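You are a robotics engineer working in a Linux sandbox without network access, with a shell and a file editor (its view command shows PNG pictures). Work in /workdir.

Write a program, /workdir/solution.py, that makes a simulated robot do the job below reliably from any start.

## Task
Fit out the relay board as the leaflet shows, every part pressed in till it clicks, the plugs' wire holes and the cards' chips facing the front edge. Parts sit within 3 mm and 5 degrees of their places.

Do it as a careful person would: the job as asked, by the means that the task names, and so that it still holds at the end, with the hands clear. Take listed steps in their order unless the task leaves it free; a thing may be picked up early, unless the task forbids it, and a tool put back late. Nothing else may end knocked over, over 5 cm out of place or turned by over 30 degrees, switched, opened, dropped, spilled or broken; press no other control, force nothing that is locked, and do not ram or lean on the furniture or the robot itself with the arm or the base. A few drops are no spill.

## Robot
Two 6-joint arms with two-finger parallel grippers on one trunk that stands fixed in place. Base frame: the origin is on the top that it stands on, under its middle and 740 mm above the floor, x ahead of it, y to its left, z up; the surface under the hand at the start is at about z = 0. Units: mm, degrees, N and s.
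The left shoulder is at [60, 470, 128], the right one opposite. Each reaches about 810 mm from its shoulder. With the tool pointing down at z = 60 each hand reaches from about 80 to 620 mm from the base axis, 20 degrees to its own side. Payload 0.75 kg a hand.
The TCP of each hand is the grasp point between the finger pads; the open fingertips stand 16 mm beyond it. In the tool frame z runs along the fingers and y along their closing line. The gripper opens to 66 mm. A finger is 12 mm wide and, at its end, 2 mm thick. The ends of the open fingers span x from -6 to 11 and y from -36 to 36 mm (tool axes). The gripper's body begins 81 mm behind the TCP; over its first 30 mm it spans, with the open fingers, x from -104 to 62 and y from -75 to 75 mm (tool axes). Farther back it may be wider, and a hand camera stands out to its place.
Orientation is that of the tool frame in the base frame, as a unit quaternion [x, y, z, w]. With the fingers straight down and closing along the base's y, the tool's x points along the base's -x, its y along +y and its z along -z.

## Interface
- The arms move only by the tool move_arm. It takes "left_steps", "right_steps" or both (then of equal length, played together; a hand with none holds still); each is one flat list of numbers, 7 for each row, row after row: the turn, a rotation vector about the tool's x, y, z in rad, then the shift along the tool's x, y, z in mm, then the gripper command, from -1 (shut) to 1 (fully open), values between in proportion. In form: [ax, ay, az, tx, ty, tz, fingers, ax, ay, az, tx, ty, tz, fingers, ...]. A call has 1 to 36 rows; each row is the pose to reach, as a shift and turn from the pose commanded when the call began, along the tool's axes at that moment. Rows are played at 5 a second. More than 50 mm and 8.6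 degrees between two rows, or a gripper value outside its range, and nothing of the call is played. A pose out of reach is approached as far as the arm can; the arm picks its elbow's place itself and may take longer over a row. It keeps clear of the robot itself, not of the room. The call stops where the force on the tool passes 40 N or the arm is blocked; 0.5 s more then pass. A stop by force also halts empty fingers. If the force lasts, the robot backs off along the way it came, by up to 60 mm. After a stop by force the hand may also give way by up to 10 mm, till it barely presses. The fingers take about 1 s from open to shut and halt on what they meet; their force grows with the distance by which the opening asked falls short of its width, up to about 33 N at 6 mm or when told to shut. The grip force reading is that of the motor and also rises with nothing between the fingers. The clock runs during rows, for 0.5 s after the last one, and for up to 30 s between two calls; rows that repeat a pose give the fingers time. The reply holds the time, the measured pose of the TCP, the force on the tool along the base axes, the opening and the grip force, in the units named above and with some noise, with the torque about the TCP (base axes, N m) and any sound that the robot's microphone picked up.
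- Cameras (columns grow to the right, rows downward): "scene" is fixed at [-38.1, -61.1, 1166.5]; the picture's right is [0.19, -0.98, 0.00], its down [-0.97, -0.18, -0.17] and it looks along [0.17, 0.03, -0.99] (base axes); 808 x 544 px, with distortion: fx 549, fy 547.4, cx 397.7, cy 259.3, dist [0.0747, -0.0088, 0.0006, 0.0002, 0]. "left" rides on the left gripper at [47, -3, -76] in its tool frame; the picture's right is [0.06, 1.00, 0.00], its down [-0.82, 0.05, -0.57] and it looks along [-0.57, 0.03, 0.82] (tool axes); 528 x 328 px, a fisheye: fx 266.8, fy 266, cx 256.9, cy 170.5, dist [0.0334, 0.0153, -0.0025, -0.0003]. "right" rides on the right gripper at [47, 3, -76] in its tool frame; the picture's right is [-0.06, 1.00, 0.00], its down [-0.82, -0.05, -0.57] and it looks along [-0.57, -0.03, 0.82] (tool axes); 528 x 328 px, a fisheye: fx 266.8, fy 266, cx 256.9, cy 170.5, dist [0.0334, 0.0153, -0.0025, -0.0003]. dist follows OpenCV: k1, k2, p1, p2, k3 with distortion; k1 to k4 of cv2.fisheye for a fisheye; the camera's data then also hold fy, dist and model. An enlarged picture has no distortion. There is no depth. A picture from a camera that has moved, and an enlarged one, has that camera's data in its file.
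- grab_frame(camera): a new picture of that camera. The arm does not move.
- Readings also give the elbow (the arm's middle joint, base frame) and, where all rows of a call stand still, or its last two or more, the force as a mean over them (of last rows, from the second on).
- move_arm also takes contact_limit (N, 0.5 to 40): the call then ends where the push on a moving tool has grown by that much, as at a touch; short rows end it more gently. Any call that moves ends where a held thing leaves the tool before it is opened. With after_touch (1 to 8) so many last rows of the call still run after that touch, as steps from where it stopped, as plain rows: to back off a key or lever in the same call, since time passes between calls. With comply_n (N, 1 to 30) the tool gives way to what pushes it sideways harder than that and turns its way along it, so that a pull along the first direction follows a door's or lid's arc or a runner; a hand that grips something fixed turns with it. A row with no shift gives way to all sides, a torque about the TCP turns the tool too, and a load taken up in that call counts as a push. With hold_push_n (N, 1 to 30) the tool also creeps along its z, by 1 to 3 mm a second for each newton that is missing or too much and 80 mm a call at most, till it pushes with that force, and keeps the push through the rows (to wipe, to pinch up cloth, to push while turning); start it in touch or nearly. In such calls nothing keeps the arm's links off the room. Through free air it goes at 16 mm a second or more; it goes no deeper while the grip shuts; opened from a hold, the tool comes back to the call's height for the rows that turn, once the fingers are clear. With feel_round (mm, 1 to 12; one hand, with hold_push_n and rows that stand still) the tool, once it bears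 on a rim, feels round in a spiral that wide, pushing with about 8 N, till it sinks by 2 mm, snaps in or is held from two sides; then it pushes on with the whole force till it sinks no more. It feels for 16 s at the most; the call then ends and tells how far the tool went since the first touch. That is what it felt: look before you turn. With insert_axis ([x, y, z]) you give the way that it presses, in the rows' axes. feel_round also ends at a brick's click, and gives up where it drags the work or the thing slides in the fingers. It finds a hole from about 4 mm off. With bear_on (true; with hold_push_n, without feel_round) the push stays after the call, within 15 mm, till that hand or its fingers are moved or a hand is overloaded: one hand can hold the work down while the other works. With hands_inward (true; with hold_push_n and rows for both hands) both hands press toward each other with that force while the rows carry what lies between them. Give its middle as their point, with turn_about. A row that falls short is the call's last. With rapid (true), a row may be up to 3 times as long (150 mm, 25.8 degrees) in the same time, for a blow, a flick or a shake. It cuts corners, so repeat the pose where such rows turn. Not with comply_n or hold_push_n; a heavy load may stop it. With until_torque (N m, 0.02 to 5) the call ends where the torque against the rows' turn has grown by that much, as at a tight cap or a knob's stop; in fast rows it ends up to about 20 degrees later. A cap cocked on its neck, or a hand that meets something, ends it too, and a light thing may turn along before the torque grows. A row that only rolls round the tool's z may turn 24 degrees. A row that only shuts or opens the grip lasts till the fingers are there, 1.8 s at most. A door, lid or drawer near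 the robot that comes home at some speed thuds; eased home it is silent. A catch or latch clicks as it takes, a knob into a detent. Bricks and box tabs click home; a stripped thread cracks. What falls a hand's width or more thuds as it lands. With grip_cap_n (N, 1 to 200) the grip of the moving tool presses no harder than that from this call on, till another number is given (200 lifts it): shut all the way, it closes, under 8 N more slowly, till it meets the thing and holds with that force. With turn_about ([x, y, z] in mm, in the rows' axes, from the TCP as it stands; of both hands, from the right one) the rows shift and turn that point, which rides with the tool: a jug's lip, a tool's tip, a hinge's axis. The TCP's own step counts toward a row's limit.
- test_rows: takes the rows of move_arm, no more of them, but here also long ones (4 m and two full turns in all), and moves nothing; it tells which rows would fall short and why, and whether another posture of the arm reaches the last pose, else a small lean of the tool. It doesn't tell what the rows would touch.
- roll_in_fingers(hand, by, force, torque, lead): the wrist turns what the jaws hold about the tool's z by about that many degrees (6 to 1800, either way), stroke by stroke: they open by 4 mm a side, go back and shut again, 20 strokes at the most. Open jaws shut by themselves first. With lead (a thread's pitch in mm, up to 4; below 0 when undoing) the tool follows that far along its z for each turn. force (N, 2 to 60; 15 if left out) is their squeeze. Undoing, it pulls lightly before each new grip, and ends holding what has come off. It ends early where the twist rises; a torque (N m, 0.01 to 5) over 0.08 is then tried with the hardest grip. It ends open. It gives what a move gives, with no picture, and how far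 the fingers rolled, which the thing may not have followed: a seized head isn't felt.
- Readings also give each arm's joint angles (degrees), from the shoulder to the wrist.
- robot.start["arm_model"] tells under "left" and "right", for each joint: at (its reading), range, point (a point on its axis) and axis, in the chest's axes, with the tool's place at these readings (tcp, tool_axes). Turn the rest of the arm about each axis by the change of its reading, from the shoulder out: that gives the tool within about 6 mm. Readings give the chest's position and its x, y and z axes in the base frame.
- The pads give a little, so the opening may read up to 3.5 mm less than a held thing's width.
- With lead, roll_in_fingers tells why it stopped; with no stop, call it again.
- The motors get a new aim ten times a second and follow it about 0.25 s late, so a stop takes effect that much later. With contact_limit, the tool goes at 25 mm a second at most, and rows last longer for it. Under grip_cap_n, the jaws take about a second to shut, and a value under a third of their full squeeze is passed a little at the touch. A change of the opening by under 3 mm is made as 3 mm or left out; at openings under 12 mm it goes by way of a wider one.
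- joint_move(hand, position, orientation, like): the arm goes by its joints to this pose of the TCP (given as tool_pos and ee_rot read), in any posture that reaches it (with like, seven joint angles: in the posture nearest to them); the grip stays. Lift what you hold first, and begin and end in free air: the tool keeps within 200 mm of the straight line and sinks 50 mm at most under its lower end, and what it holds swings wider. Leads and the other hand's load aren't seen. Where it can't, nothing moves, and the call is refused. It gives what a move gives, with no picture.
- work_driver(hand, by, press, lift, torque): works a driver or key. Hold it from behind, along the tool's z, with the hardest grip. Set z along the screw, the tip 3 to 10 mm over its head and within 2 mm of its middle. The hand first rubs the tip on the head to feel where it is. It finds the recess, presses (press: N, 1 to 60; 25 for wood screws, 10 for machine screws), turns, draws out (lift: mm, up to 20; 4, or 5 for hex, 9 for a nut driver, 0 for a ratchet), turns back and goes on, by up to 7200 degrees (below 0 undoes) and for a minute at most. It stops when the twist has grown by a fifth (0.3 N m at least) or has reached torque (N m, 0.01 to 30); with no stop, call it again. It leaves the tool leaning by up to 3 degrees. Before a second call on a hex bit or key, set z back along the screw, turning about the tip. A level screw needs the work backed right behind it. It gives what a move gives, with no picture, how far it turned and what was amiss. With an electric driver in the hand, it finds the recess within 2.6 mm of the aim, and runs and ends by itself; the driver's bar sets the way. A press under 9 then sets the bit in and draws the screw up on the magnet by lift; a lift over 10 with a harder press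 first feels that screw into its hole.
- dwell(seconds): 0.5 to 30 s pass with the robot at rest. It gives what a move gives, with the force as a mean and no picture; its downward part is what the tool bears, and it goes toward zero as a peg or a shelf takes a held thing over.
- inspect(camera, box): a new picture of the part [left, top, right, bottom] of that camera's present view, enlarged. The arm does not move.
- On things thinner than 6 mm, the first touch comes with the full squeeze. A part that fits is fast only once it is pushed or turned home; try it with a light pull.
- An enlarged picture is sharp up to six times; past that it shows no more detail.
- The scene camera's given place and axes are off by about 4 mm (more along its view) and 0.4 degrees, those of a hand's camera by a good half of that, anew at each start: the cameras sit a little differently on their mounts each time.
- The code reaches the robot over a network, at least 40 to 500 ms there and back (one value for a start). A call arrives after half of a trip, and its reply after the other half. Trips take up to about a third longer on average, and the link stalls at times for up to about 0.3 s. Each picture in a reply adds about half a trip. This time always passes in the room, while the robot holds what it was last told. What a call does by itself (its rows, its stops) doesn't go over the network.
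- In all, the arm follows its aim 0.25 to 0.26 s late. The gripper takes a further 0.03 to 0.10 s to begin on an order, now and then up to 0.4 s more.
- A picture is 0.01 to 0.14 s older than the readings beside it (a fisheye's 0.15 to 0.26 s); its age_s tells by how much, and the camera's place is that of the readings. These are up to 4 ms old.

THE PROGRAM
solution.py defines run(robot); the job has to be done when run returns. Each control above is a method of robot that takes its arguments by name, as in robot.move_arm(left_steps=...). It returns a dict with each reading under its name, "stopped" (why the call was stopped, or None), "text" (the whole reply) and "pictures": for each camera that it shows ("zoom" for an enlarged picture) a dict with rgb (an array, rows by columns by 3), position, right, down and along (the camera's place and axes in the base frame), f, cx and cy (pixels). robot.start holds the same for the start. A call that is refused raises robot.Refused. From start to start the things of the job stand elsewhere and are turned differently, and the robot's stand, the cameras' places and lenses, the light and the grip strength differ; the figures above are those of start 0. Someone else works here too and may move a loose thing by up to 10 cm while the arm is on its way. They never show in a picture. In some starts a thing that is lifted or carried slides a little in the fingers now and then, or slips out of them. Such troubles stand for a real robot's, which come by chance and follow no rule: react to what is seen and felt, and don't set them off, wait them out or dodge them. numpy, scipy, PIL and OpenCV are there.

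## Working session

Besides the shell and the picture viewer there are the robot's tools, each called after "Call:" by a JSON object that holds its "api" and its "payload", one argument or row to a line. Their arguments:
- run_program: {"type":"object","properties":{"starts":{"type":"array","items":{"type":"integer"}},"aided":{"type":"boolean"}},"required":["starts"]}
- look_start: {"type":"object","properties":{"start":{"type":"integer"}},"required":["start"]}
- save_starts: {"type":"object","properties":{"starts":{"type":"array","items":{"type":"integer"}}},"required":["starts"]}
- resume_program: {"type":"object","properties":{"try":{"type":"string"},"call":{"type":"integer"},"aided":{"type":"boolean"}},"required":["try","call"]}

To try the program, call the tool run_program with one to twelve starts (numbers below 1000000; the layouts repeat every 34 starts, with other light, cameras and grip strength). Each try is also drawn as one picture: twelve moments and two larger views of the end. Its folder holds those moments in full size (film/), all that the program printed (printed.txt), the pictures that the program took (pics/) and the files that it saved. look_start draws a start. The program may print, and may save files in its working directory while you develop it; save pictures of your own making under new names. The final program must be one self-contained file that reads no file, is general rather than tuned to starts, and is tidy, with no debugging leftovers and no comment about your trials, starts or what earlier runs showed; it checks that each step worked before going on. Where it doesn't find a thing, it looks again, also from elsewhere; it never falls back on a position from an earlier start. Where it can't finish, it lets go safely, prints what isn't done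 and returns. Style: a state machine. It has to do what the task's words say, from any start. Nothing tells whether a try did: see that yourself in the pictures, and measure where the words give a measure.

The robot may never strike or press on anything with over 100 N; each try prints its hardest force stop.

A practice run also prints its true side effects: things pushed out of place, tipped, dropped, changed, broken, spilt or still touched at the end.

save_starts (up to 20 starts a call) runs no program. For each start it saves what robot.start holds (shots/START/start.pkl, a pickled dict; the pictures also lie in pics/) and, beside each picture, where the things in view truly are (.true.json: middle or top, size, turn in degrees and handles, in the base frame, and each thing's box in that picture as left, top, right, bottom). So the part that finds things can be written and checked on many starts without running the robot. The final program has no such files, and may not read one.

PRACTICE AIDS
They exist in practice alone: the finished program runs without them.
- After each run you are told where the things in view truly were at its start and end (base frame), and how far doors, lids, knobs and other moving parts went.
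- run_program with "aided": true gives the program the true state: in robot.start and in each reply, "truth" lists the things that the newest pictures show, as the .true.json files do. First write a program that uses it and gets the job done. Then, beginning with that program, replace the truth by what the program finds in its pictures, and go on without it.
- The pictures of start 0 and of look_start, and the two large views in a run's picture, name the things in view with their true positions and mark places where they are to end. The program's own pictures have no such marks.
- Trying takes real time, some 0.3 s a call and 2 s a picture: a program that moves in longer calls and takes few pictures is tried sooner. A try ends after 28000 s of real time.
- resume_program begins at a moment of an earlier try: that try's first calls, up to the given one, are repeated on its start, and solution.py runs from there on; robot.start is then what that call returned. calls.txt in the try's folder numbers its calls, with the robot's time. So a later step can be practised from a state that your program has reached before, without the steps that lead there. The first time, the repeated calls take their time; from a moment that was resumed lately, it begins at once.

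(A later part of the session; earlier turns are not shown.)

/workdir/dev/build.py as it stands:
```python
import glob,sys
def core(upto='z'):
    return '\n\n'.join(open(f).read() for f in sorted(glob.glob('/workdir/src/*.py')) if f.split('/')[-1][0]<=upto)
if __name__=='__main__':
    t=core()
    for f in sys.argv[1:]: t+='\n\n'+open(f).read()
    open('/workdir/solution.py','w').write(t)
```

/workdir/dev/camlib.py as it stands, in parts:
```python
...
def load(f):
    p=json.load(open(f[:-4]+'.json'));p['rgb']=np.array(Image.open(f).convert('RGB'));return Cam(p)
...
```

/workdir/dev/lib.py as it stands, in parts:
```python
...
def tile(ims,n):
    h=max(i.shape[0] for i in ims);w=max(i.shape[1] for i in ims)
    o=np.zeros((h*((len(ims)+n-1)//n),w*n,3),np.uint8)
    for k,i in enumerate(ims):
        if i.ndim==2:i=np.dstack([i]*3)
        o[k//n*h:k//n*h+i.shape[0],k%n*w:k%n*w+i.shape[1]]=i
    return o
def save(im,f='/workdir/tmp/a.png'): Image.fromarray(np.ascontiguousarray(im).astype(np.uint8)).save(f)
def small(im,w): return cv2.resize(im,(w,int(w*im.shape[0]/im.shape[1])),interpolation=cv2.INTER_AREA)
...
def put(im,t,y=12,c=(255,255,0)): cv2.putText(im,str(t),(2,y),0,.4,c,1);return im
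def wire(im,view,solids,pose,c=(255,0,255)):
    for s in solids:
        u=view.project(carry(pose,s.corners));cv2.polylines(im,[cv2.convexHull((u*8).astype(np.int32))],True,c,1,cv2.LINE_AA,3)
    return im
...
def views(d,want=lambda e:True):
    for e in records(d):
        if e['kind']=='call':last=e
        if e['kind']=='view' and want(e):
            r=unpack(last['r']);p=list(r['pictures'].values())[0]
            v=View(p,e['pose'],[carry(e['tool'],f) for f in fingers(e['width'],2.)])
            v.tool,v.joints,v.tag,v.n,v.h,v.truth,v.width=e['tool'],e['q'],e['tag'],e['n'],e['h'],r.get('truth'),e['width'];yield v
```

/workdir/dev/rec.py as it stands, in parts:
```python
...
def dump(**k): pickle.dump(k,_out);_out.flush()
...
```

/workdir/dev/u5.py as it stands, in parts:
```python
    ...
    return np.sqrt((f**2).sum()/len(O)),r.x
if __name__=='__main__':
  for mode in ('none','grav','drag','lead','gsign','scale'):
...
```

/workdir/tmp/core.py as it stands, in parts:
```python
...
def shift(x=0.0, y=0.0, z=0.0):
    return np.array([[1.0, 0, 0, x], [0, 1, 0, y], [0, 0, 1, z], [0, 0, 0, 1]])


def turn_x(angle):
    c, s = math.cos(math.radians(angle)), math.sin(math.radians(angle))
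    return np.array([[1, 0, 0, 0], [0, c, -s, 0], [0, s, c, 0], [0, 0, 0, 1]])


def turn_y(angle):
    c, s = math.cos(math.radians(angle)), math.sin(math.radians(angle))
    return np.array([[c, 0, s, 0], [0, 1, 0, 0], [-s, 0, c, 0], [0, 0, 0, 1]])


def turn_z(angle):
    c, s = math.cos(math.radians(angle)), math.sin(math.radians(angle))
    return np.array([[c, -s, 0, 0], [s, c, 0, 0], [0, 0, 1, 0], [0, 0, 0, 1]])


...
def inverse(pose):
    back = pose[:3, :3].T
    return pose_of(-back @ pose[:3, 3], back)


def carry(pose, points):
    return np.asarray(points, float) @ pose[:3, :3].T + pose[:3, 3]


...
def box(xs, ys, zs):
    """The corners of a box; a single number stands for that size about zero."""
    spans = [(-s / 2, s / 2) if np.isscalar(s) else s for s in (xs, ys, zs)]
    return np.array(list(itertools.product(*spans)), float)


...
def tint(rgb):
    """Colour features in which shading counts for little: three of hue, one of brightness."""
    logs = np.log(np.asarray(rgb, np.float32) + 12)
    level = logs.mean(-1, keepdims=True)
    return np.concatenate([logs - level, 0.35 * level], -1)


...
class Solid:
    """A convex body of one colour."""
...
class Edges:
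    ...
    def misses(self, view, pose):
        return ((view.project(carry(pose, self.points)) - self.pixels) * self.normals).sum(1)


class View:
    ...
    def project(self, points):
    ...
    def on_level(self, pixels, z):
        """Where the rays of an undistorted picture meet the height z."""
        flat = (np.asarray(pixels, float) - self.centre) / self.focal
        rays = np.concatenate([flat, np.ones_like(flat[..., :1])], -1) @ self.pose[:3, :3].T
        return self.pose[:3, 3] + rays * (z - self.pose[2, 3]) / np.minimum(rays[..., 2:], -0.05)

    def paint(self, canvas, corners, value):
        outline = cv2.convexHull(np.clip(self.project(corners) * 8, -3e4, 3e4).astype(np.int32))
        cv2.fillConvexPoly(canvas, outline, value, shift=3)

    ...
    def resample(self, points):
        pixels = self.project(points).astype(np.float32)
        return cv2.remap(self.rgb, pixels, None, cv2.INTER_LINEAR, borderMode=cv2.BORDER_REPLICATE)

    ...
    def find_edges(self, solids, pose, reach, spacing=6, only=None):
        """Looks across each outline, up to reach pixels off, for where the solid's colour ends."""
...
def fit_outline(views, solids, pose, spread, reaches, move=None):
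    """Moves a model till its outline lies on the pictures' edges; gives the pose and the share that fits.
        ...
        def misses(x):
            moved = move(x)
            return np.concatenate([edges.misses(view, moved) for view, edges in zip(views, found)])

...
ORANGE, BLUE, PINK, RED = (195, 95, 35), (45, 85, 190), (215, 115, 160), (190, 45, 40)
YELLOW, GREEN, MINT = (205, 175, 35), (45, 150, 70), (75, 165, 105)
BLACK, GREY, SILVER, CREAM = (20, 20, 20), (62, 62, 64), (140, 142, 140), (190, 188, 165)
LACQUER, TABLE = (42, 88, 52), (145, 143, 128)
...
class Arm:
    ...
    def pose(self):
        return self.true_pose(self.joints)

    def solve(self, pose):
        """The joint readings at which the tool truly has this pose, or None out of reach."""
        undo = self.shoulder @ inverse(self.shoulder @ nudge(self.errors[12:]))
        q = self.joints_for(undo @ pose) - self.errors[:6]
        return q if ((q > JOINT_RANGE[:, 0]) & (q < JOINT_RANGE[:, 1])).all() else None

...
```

View /workdir/tmp/a.png

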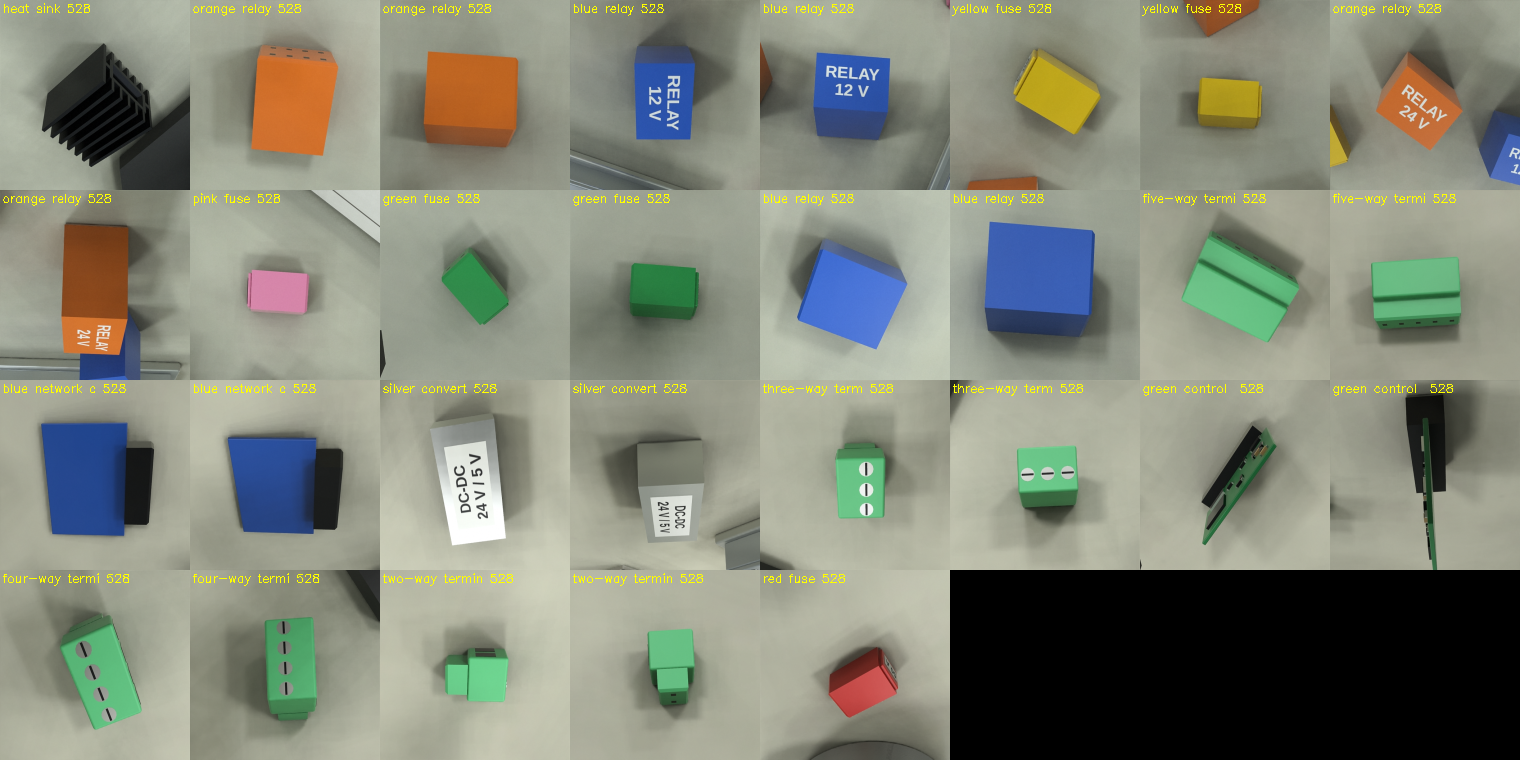

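```bash
cd /workdir/dev; cat > w2.py <<'E'
from lib import *
import collections
D=collections.defaultdict(list);cache=[]
for s in (0,2,3,4,8,12,13,18,22,26,29,31):
  for v in views(f'008_start{s}',lambda e:e['tag'] not in('cal','survey','around','press')):
    im=cv2.resize(v.rgb,(132,132),interpolation=cv2.INTER_AREA);t=tint(im)
    sat=np.linalg.norm(t[...,:3]-tint(TABLE)[:3],axis=2);tab=np.median(im[(sat<.2)&(im.min(2)>60)],0)
    t=t-tint(tab);c=t[50:82,50:82].reshape(-1,4);a=np.c_[(c[:,0]-c[:,1])/2**.5,(c[:,0]+c[:,1]-2*c[:,2])/6**.5,c[:,3]/.35]
    r=np.hypot(a[:,0],a[:,1]);k=r>.15
    D['table'].append(np.r_[tab,0,0,0])
    if 'heat' in v.tag or 'conv' in v.tag: D[v.tag].append(np.r_[np.percentile(a[:,2],[10,50,90]),np.percentile(r,[50,90]),0])
    elif k.sum()>40:
        h=np.degrees(np.arctan2(a[k,1],a[k,0]));h=(h+60)%360-60
        D['plug' if 'plug' in v.tag else v.tag].append(np.r_[np.median(h),np.median(r[k]),np.percentile(r[k],10),np.median(a[k,2]),np.percentile(a[k,2],10),k.mean()])
for k,v in D.items():print(k,len(v));print(np.percentile(v,[0,5,50,95,100],axis=0).T.round(2).tolist()[:5])
E
python w2.py
```

```text
table 548
[[76.0, 118.35, 161.0, 202.0, 234.0], [80.0, 117.0, 160.0, 199.0, 228.0], [69.0, 101.35, 141.0, 177.0, 205.0], [0.0, 0.0, 0.0, 0.0, 0.0], [0.0, 0.0, 0.0, 0.0, 0.0]]
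red fuse 34
[[25.4, 26.03, 29.39, 31.77, 32.1], [0.52, 0.6, 0.79, 0.92, 0.94], [0.31, 0.41, 0.62, 0.84, 0.85], [-1.17, -1.06, -0.62, -0.33, -0.29], [-1.31, -1.28, -0.77, -0.38, -0.32]]
blue relay 71
[[244.39, 245.25, 248.87, 252.35, 252.88], [0.56, 0.58, 0.76, 0.93, 0.96], [0.19, 0.29, 0.59, 0.83, 0.93], [-1.04, -0.96, -0.44, -0.25, -0.18], [-1.3, -1.05, -0.51, -0.34, -0.25]]
orange relay 70
[[49.82, 55.46, 60.37, 64.54, 65.23], [0.42, 0.64, 0.85, 0.99, 1.02], [0.33, 0.39, 0.66, 0.92, 0.98], [-0.95, -0.88, -0.41, -0.27, -0.04], [-1.1, -0.99, -0.5, -0.35, -0.19]]
pink fuse 33
[[-26.54, -14.11, -9.98, 2.71, 5.09], [0.22, 0.29, 0.33, 0.35, 0.35], [0.19, 0.23, 0.3, 0.34, 0.35], [-0.72, -0.61, -0.01, 0.11, 0.12], [-0.91, -0.77, -0.34, 0.04, 0.09]]
green fuse 28
[[167.5, 169.11, 178.05, 180.46, 181.2], [0.37, 0.42, 0.58, 0.72, 0.75], [0.2, 0.22, 0.42, 0.58, 0.59], [-1.31, -1.12, -0.58, -0.41, -0.36], [-1.51, -1.24, -0.87, -0.59, -0.53]]
heat sink 30
[[-2.79, -2.56, -2.36, -1.69, -1.56], [-2.33, -2.21, -1.85, -1.51, -0.86], [-1.58, -1.52, -1.2, -0.64, -0.18], [0.04, 0.06, 0.12, 0.15, 0.15], [0.1, 0.11, 0.15, 0.18, 0.19]]
yellow fuse 33
[[80.14, 81.43, 83.6, 84.91, 85.46], [0.55, 0.7, 0.97, 1.14, 1.21], [0.38, 0.44, 0.72, 1.07, 1.16], [-0.98, -0.78, -0.3, -0.14, -0.03], [-1.14, -0.9, -0.5, -0.25, -0.19]]
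blue network card 35
[[243.03, 244.89, 251.69, 255.47, 257.44], [0.23, 0.3, 0.56, 0.9, 0.96], [0.16, 0.16, 0.25, 0.87, 0.94], [-1.8, -1.67, -0.8, -0.48, -0.45], [-2.28, -2.19, -1.63, -0.66, -0.49]]
green control card 35
[[166.84, 169.13, 178.34, 182.11, 188.15], [0.19, 0.24, 0.4, 0.62, 0.65], [0.16, 0.16, 0.21, 0.56, 0.61], [-1.63, -1.36, -0.93, -0.58, -0.31], [-2.38, -2.26, -1.26, -0.67, -0.38]]
plug 137
[[169.24, 172.9, 182.24, 184.35, 185.19], [0.35, 0.38, 0.44, 0.49, 0.49], [0.24, 0.27, 0.38, 0.45, 0.48], [-1.13, -0.85, -0.29, -0.15, 0.0], [-1.38, -1.07, -0.62, -0.24, -0.01]]
silver converter 36
[[-0.9, -0.72, -0.41, -0.17, -0.11], [-0.44, -0.36, 0.24, 0.37, 0.39], [-0.28, 0.01, 0.35, 0.46, 0.54], [0.01, 0.02, 0.06, 0.07, 0.08], [0.02, 0.04, 0.08, 0.11, 0.11]]
```

```bash
cd /workdir; cat > src/e_parts.py <<'E'
# ---------------------------------------------------------------- the parts
# A part's frame lies in the middle of its foot, z toward its top, x toward its back, y along its width.

PLAIN, DARK = 0, 1
HUES = {PINK: (-60, 14), RED: (14, 42), ORANGE: (42, 72), YELLOW: (72, 105), GREEN: (140, 215), BLUE: (215, 290)}
SHADE = {colour: index + 2 for index, colour in enumerate(HUES)}
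SHADE.update({MINT: SHADE[GREEN], BLACK: DARK, SILVER: PLAIN})


def shades(rgb):
    """Sorts pixels into plain, dark and the six hues, with the table as the measure of light and cast."""
    features = tint(rgb)
    plain = (np.linalg.norm(features[..., :3] - tint(TABLE)[:3], axis=-1) < 0.2) & (rgb.min(-1) > 60)
    table = np.median(rgb[plain], axis=0) if plain.mean() > 0.05 else np.array(TABLE)
    red, green, blue = np.moveaxis(np.log(rgb * (140 / table).astype(np.float32) * (1.02, 1.01, 0.96) + 12), -1, 0)
    a, b = (red - green) / math.sqrt(2), (red + green - 2 * blue) / math.sqrt(6)
    hue, level = (np.degrees(np.arctan2(b, a)) + 60) % 360 - 60, (red + green + blue) / 3 - math.log(152)
    result = (level < -1.0).astype(np.uint8)
    vivid = np.hypot(a, b) > 0.19
    for colour, (low, high) in HUES.items():
        result[vivid & (hue >= low) & (hue < high)] = SHADE[colour]
    return result


@dataclass
class Decal:
    """A patch on a face in which the given share of pixels has not the body's colour."""
    corners: np.ndarray
    normal: tuple
    share: float


@dataclass(eq=False)
class Kind:
    """A sort of part; its first solid is the one to be gripped."""
    name: str
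    solids: list
    decals: list = field(default_factory=list)
    keyed: bool = False
    lean: float = 90.0

    def __post_init__(self):
        self.corners = np.vstack([solid.corners for solid in self.solids])
        self.size = np.ptp(self.corners, axis=0)
        self.middle = np.array([0, 0, self.size[2] / 2])
        self.shade = SHADE[self.solids[0].colour]
        turns = [np.eye(4), turn_y(self.lean)] + [turn_y(-self.lean)] * self.keyed
        if self.lean == 90:
            turns += [turn_x(90), turn_x(180)] + [turn_x(-90)] * self.keyed
        self.rests = [self.grounded(turn @ shift(*-self.middle)) for turn in turns]

    def grounded(self, pose):
        return shift(z=-carry(pose, self.corners)[:, 2].min()) @ pose


def relay(name, colour):
    return Kind(name, [Solid(box(21.5, 28, (0, 34)), colour)], [Decal(box(13, 21, (34, 34)), (0, 0, 1), 0.35)])


def fuse(name, colour):
    return Kind(name, [Solid(box(13, 16, (0, 27)), colour)], [Decal(box(6, 10, (27, 27)), (0, 0, 1), 0.85)])


def plug(name, ways):
    width = 7.62 * ways
    places = (np.arange(ways) - (ways - 1) / 2) * 7.62
    ring = np.array([(2.7 * math.cos(a), 2.7 * math.sin(a), 25) for a in np.radians(np.arange(0, 360, 30))])
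    screws = [Decal(ring + [1.5, y, 0], (0, 0, 1), 0.9) for y in places]
    holes = [Decal(box((-9, -9), 4.5, (13, 18)) + [0, y, 0], (-1, 0, 0), 0.8) for y in places]
    solids = [Solid(box(18, width, (9, 25)), MINT), Solid(box(12, width, (0, 9)), MINT)]
    return Kind(name, solids, screws + holes, keyed=True)


def card(name, colour, plug_width):
    solids = [Solid(box(1.6, 48, (12, 46)), colour), Solid(box(12, plug_width, (0, 12)), BLACK)]
    return Kind(name, solids, [Decal(box((-1, -1), 40, (16, 42)), (-1, 0, 0), 0.4)], keyed=True, lean=97.0)


def heat_sink():
    return Kind("heat sink", [Solid(box(24, 30, (0, 34)), BLACK)])


KINDS = {kind.name: kind for kind in (
    heat_sink(), Kind("converter", [Solid(box(25.4, 50.8, (0, 19)), SILVER)]),
    relay("orange relay", ORANGE), relay("blue relay", BLUE),
    card("control card", GREEN, 42), card("network card", BLUE, 32),
    fuse("pink fuse", PINK), fuse("green fuse", GREEN), fuse("red fuse", RED), fuse("yellow fuse", YELLOW),
    plug("two-way plug", 2), plug("three-way plug", 3), plug("four-way plug", 4), plug("five-way plug", 5))}


@dataclass(eq=False)
class Part:
    kind: Kind
    pose: np.ndarray
    score: float = 0.0

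    @property
    def corners(self):
        return carry(self.pose, self.kind.corners)

    @property
    def middle(self):
        return carry(self.pose, self.kind.middle)

    @property
    def upright(self):
        return self.pose[2, 2] > 0.95

    def like(self, other):
        """Whether both are the same part, lying the same way."""
        agree = np.diag(self.pose[:3, :3].T @ other.pose[:3, :3])
        return self.kind is other.kind and agree[2] > 0.9 and (agree[1] if self.kind.keyed else abs(agree[1])) > 0.9


class Reader:
    """Tells which part a close picture shows near a place, and how it lies."""
    COARSE = 3
    RAYS = np.array([(math.cos(a), math.sin(a)) for a in np.radians(np.arange(0, 360, 10))])

    def __init__(self, view):
        self.view = view
        self.clear = view.blind[1::self.COARSE, 1::self.COARSE] == 0
        self.shades = shades(cv2.resize(view.rgb, self.clear.shape[::-1], interpolation=cv2.INTER_AREA))

    def scale(self, point):
        """Pixels to a millimetre."""
        return self.view.focal[0] / carry(inverse(self.view.pose), point)[2]

    def blobs(self, place):
        """The shade and the pixels of each patch of colour, nearest to the place first."""
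        aim, least = self.view.project(place) / self.COARSE, 25 * (self.scale(place) / self.COARSE) ** 2
        found = []
        for shade in np.unique(self.shades[self.shades > PLAIN]):
            mask = ((self.shades == shade) & self.clear).astype(np.uint8)
            mask = cv2.morphologyEx(mask, cv2.MORPH_OPEN, np.ones((2, 2) if shade > DARK else (3, 3)))
            count, index = cv2.connectedComponents(cv2.dilate(mask, np.ones((5, 5))))
            for pixels in (np.argwhere((index == i) & (mask > 0))[:, ::-1] for i in range(1, count)):
                if len(pixels) > least:
                    found.append((np.linalg.norm(pixels - aim, axis=1).min(), shade, (pixels + 0.5) * self.COARSE - 0.5))
        return [entry[1:] for entry in sorted(found, key=lambda entry: entry[0])]

    def guesses(self, kind, shade, pixels):
        """Ways for a part to lie so that its solids of this shade fill the hull of these pixels."""
        corners = np.vstack([solid.corners for solid in kind.solids if SHADE[solid.colour] == shade])
        reach = (pixels @ self.RAYS.T).max(0)
        spins = np.array([turn_z(yaw) for yaw in range(0, 360, 4)])
        for rest in kind.rests:
            points = np.einsum("nij,kj->nki", spins[:, :3, :3], carry(rest, corners))
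            level = points[0, :, 2].mean()
            wanted = self.view.on_level(reach @ self.RAYS / 18, level)
            places = np.tile(wanted * [1, 1, 0], (len(spins), 1))
            for _ in range(3):
                model = (self.view.project(points + places[:, None]) @ self.RAYS.T).max(1)
                places += wanted - self.view.on_level(model @ self.RAYS / 18, level)
            miss = np.abs(model - reach).mean(1) / self.scale(wanted)
            for i in np.flatnonzero((miss <= np.roll(miss, 1)) & (miss < np.roll(miss, -1))):
                yield miss[i], Part(kind, shift(*places[i]) @ spins[i] @ rest)

    def settle(self, part, reaches=(2.0, 0.8, 0.4)):
        """Shifts and turns the part on the table till its outline fits; reaches are in mm."""
        middle, start = part.middle, part.pose
        part.pose, part.fit = fit_outline(
            [self.view], part.kind.solids, start, (6, 6, 12), [max(int(r * self.scale(middle)), 3) for r in reaches],
            lambda x: shift(*(middle + [x[0], x[1], 0])) @ turn_z(x[2]) @ shift(*-middle) @ start)

    def weigh(self, part):
        """How much likelier the picture is with the part than without, per square millimetre of evidence."""
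        view, kind = self.view, part.kind
        owners = view.owners(kind.solids, part.pose)
        foreign = np.full(owners.shape, 0.04, np.float32)
        eye = carry(inverse(part.pose), view.pose[:3, 3])
        for decal in kind.decals:
            if (eye - decal.corners[0]) @ decal.normal > 0:
                view.paint(foreign, carry(part.pose, decal.corners), decal.share)
        owners, foreign = (a[1::self.COARSE, 1::self.COARSE] for a in (owners, foreign))
        inside = (owners >= 0) & self.clear
        seen, foreign = self.shades[inside], foreign[inside]
        wanted = np.array([SHADE[solid.colour] for solid in kind.solids])[owners[inside]]
        odds = np.where(seen == wanted, (1 - foreign) / 0.04, np.where(seen == DARK, foreign / 0.08, foreign / 0.9))
        part.score = np.log(odds).sum() * (self.COARSE / self.scale(part.middle)) ** 2 / 3.2

    def read(self, place, kinds):
        """All likely readings of the picture, the best first."""
        guesses = []
        for shade, pixels in self.blobs(place)[:2]:
            found = [guess for kind in kinds if shade in [SHADE[solid.colour] for solid in kind.solids]
                     for guess in self.guesses(kind, shade, pixels)]
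            guesses += [part for miss, part in sorted(found, key=lambda guess: guess[0])[:16] if miss < 4]
        guesses = [part for part in guesses if np.linalg.norm((part.middle - place)[:2]) < 25]
        for part in guesses:
            self.weigh(part)
        guesses = sorted(guesses, key=lambda part: -part.score)[:8]
        for part in guesses:
            self.settle(part)
            self.weigh(part)
        return sorted(guesses, key=lambda part: -part.score)
E
cd dev; cat > w3.py <<'E'
from lib import *
def kname(n):
    for k in KINDS:
        if all(w in n for w in k.split()):return k
def tpart(t):
    k=KINDS[kname(t['name'])];return k
def data(ss=(0,2,3,4,8,12,13,18,22,26,29,31),f=lambda n:True):
  for s in ss:
    for v in views(f'008_start{s}',lambda e:e['tag'] not in('cal','survey','around','press') and f(e['tag'])):
        P=v.on_level([264,264],12);T=[t for t in (v.truth or []) if t['name']==v.tag]
        if not T:continue
        t=min(T,key=lambda t:np.linalg.norm(P-t['centre']))
        if np.linalg.norm(P-t['centre'])<40: yield s,v,t
if __name__=='__main__':
  out=[];bad=[];t0=time.process_time();n=0
  for s,v,t in data(f=lambda n:'conv' not in n):
    R=Reader(v);L=R.read(np.array(t['centre']),[k for k in KINDS.values() if k.name!='converter']);n+=1
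    if not L: bad.append(put(small(v.rgb,150),f'{s} {v.n} none'));continue
    b=L[0];o=[p for p in L if not p.like(b)];m=b.score-(o[0].score if o else 0)
    tilt=math.degrees(math.acos(np.clip(b.pose[2,2],-1,1)));ok=b.kind.name==kname(t['name']) and abs(tilt-t['tilt'])<10 and abs(b.corners[:,2].max()-t['foot_top_z'][1])<1.6
    out.append((s,v.n,v.tag,ok,b.kind.name,b.pose,b.score,m,b.fit,t))
    if not ok: bad.append(put(put(small(wire(v.rgb.copy(),v,b.kind.solids,b.pose),150),f'{s} {v.n} {b.kind.name[:9]}'),f'{b.score:.0f} {m:.0f} {b.fit:.2f}',26))
  print(n,len(bad),(time.process_time()-t0)/n);pickle.dump(out,open('../tmp/id.pkl','wb'))
  save(tile(bad[:50],10))
E
python w3.py
```

```text
506 35 0.09632430987549408
```

View /workdir/tmp/a.png

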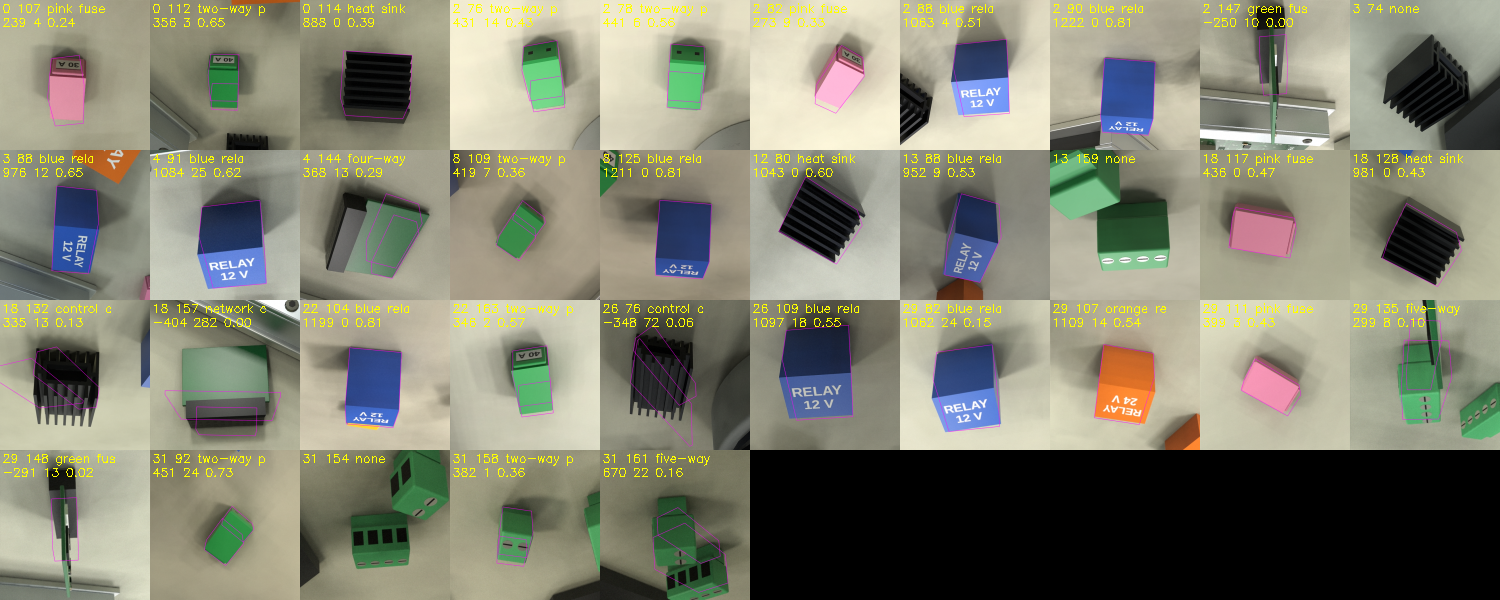

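```bash
cd /workdir/dev; cat > w4.py <<'E'
from w3 import *
import collections
O={(o[0],o[1]):o for o in pickle.load(open('../tmp/id.pkl','rb'))}
A=collections.defaultdict(list);S=4.5
def face(k,f):
    a=np.arange(-27,27,1/S);u,w=np.meshgrid(a,-a);h=k.size[2];d,wd=np.ptp(k.solids[0].corners,axis=0)[:2]/2;o=0*u
    return {'top':(np.dstack([w,-u,o+h]),(0,0,1)),'foot':(np.dstack([w,u,o]),(0,0,-1)),'front':(np.dstack([o-d,-u,w+h/2]),(-1,0,0)),'back':(np.dstack([o+d,u,w+h/2]),(1,0,0)),
      'side':(np.dstack([u,o-wd,w+h/2]),(0,-1,0)),'side2':(np.dstack([u,o+wd,w+h/2]),(0,1,0))}[f]
for s,v,t in data(f=lambda n:'conv' not in n and 'heat' not in n):
    o=O.get((s,v.n))
    if not o or not o[3] or o[7]<8 or o[8]<.45:continue
    k=KINDS[o[4]];eye=carry(inverse(o[5]),v.pose[:3,3])-k.middle;eye/=np.linalg.norm(eye)
    for f in('top','foot','front','back','side','side2'):
        P,n=face(k,f)
        if eye@n>.45:
            im=v.resample(carry(o[5],P)).astype(float);g='relay' if 'relay' in k.name else 'fuse' if 'fuse' in k.name else k.name
            A[g,f[:4] if f[0]=='s' else f].append((eye@n,im*150/np.median(im)))
ims=[]
for g in('fuse','two-way plug','four-way plug','control card','network card'):
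    for f in('top','foot','front','back','side'):
        L=sorted(A[g,f],key=lambda a:-a[0]);L=[a[1] for a in L[:1 if g=='fuse' else 5]]
        im=np.median(L,0).clip(0,255).astype(np.uint8) if L else np.zeros((243,243,3),np.uint8)
        im=im.copy()
        for x in range(-25,26,5):
            c=int((x+27)*S);im[c,:6+6*(x==0)]=im[:6+6*(x==0),c]=im[c,-6:]=im[-6:,c]=(255,0,255)
        ims.append(put(im,f'{g} {f} {len(A[g,f])}',24))
save(tile(ims,5))
E
python w4.py
```

```text
(no output)
```

View /workdir/tmp/a.png

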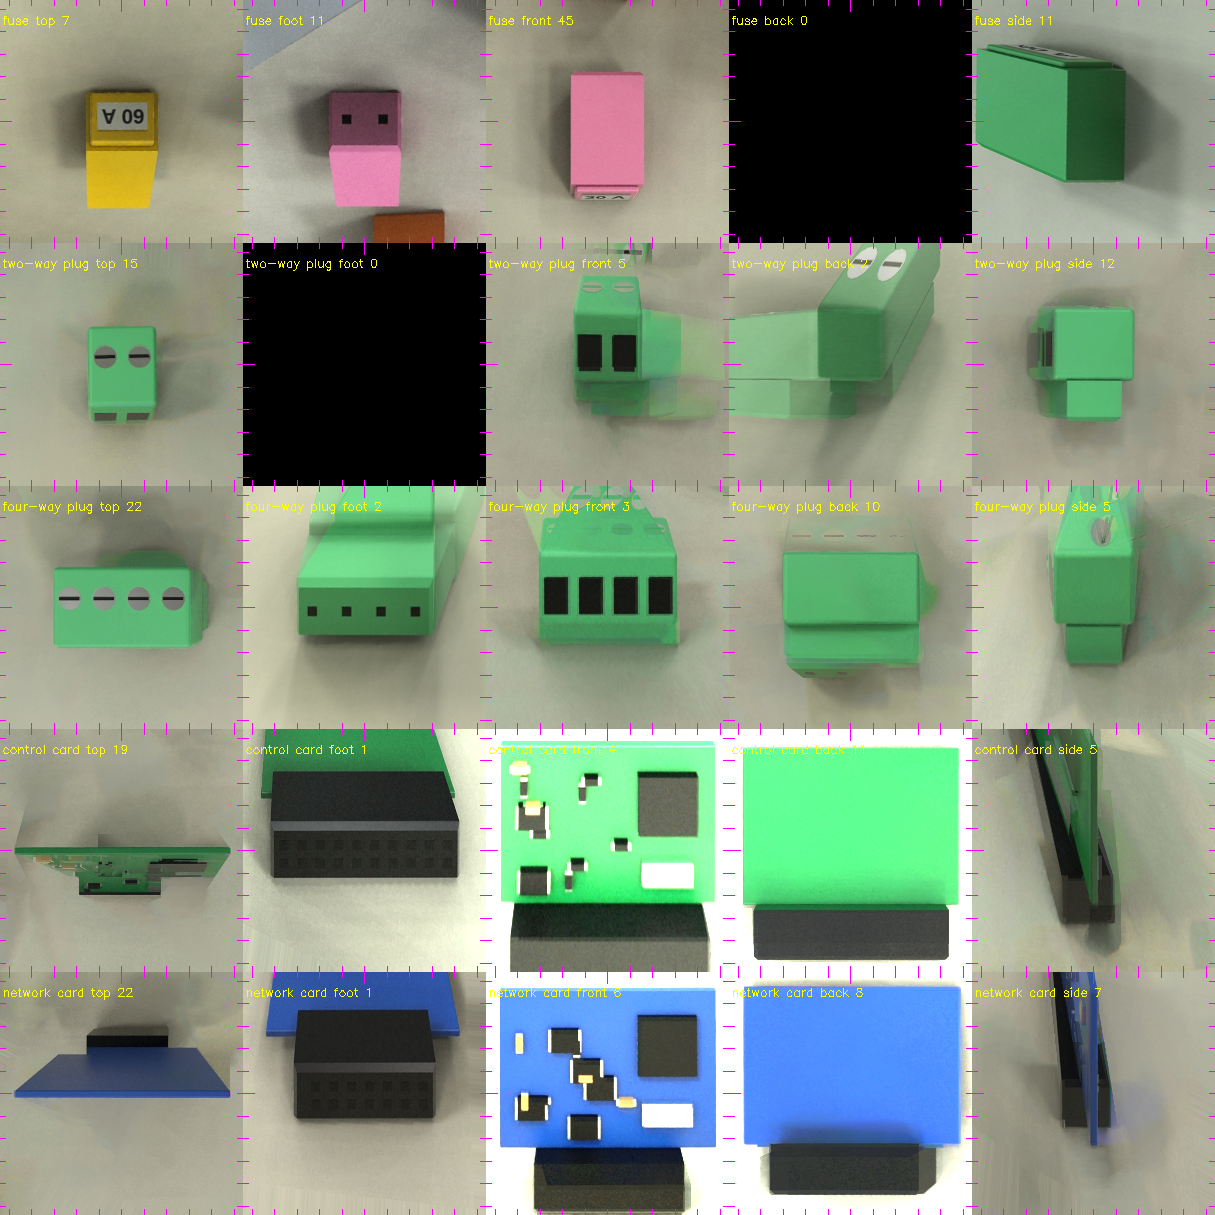

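```bash
cd /workdir/dev; cat > w5.py <<'E'
from w3 import *
import collections
O={(o[0],o[1]):o for o in pickle.load(open('../tmp/id.pkl','rb'))}
def cham(d,w,z0,z1,c): return np.vstack([box(d-2*c,w-2*c,(z0,z0))[::2],box(d,w,(z0+c,z1))])
def model(g,k,p):
    c=k.solids[0].colour
    if g=='relay': return [Solid(cham(p[0],p[1],0,p[2],p[3]),c)]
    if g=='fuse': return [Solid(cham(p[0],p[1],0,p[2],p[3]),c),Solid(box(p[4],p[5],(p[2],p[6])),c)]
    if g=='plug':
        w=k.size[1];return [Solid(box(p[0],w+p[1],(p[2],p[3])),c),Solid(cham(p[4],w+p[5],0,p[2],p[6])+[p[7],0,0],c)]
    if g=='card':
        w=np.ptp(k.solids[1].corners[:,1]);return [Solid(box(p[0],p[1],(p[2],p[3]))+[p[7],0,0],c),Solid(cham(p[4],w+p[5],0,p[2],p[6]),BLACK)]
P0={'relay':[21.5,28,34,1],'fuse':[13,16,25.5,1,11,14,27],'plug':[18,0,9,25,12,0,1,0],'card':[1.6,48,12,46,12,0,1,0,97]}
for g in sys.argv[1:]:
    V=[]
    for s,v,t in data(f=lambda n:g in n):
        o=O.get((s,v.n))
        if o and o[3] and o[8]>.3 and (o[7]>8 or g in('fuse','relay')): V.append([v,KINDS[o[4]],o[5],np.zeros(3),o[7]>8])
    if g=='fuse': V=[e for e in V if e[4]]
    V=V[:90];p=np.array(P0[g],float)
    def pose(e,p,x):
        k=e[1];T=e[2]
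        if g=='card' and T[2,2]<.5: T=T@shift(z=12)@turn_y((p[8]-97)*np.sign(-T[2,0]))@shift(z=-12)
        m=carry(T,k.middle);T=shift(*(m+[x[0],x[1],0]))@turn_z(x[2])@shift(*-m)@T
        return shift(z=-carry(T,np.vstack([s.corners for s in model(g,k,p)]))[:,2].min())@T
    for reach in (8,5,3,3):
        H=np.eye(len(p))*4.;b=H@(np.array(P0[g])-p);back=[];R=[]
        for e in V:
            v,k=e[:2];sol=model(g,k,p);f=v.find_edges(sol,pose(e,p,e[3]),reach);c=np.vstack([s.corners for s in sol]);own=np.concatenate([[i]*len(s.corners) for i,s in enumerate(sol)])
            pr=np.array([(i,j) for i in range(len(c)) for j in range(i) if own[i]==own[j]]);a,bb=c[pr[:,0]],c[pr[:,1]]
            t=(((f.points[:,None]-a)*(bb-a)).sum(2)/(((bb-a)**2).sum(1)+1e-9)).clip(0,1);d=np.linalg.norm(a+t[...,None]*(bb-a)-f.points[:,None],axis=2);i=d.argmin(1);n=np.arange(len(i));W=np.zeros((len(i),len(c)));W[n,pr[i,0]]=1-t[n,i];W[n,pr[i,1]]=t[n,i]
            def res(z):
                f.points=W@np.vstack([s.corners for s in model(g,k,z[:len(p)])]);return f.misses(v,shift(z=z[-1])@pose(e,z[:len(p)],z[len(p):]))
            z=np.r_[p,e[3],e[5] if len(e)>5 else 0];r=res(z);J=np.stack([res(z+d)-r for d in np.eye(len(z))*.01],1)/.01;w=1/((reach*.25)**2+r**2)/10
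            A=J.T*w@J;gr=-J.T@(w*r);m=len(p);A[-1,-1]+=1;gr[-1]-=z[-1];A[m:,m:]+=np.eye(4)*1e-3;Ai=np.linalg.inv(A[m:,m:]);H+=A[:m,:m]-A[:m,m:]@Ai@A[m:,:m];b+=gr[:m]-A[:m,m:]@Ai@gr[m:];back.append((Ai,A[m:,:m],gr[m:],z[m:]));R.append(r)
        dp=np.linalg.solve(H,b);p=p+dp
        for e,(Ai,B,gr,x) in zip(V,back):
            x=x+Ai@(gr-B@dp);e[3]=x[:3];e[5:]=[x[3]]
        R=np.concatenate(R)
    print(g,len(V),p,np.median(abs(R)).round(2),np.mean(abs(R)<1.5).round(2),'dz',np.mean([e[5] for e in V]).round(2),np.std([e[5] for e in V]).round(2),'sd',np.diag(np.linalg.inv(H))**.5)
E
python w5.py relay fuse plug card
```

```text
relay 90 [21.5  28.13 34.13  0.92] 0.14 0.98 dz 0.0 0.65 sd [0.02 0.02 0.03 0.05]
fuse 46 [13.14 16.11 25.35  1.06 10.84 13.79 26.64] 0.17 0.94 dz -0.03 0.71 sd [0.05 0.03 0.07 0.08 0.2  0.14 0.07]
plug 90 [17.68 -0.31  9.51 24.97 12.08  0.1   1.12  0.08] 0.29 0.97 dz -0.04 0.58 sd [0.02 0.02 0.06 0.03 0.04 0.03 0.05 0.02]
card 62 [ 1.53 47.75 11.16 45.91 12.01 -0.02  0.92  0.06 96.33] 0.24 0.92 dz -0.01 0.57 sd [0.02 0.05 0.03 0.05 0.03 0.04 0.05 0.01 0.07]
```

```bash
cd /workdir/dev; cat > w6.py <<'E'
from w3 import *
ims=[]
for s,v,t in data(f=lambda n:'heat' in n):
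    c=v.rgb[84:444,84:444];ims.append(put(small((255*np.clip(c/np.median(v.rgb)*1.6,0,1)**.6).astype(np.uint8),200),f'{s} {v.n}'))
save(tile(ims[:28],7),'/workdir/tmp/b.png')
E
python w6.py
```

```text
(no output)
```

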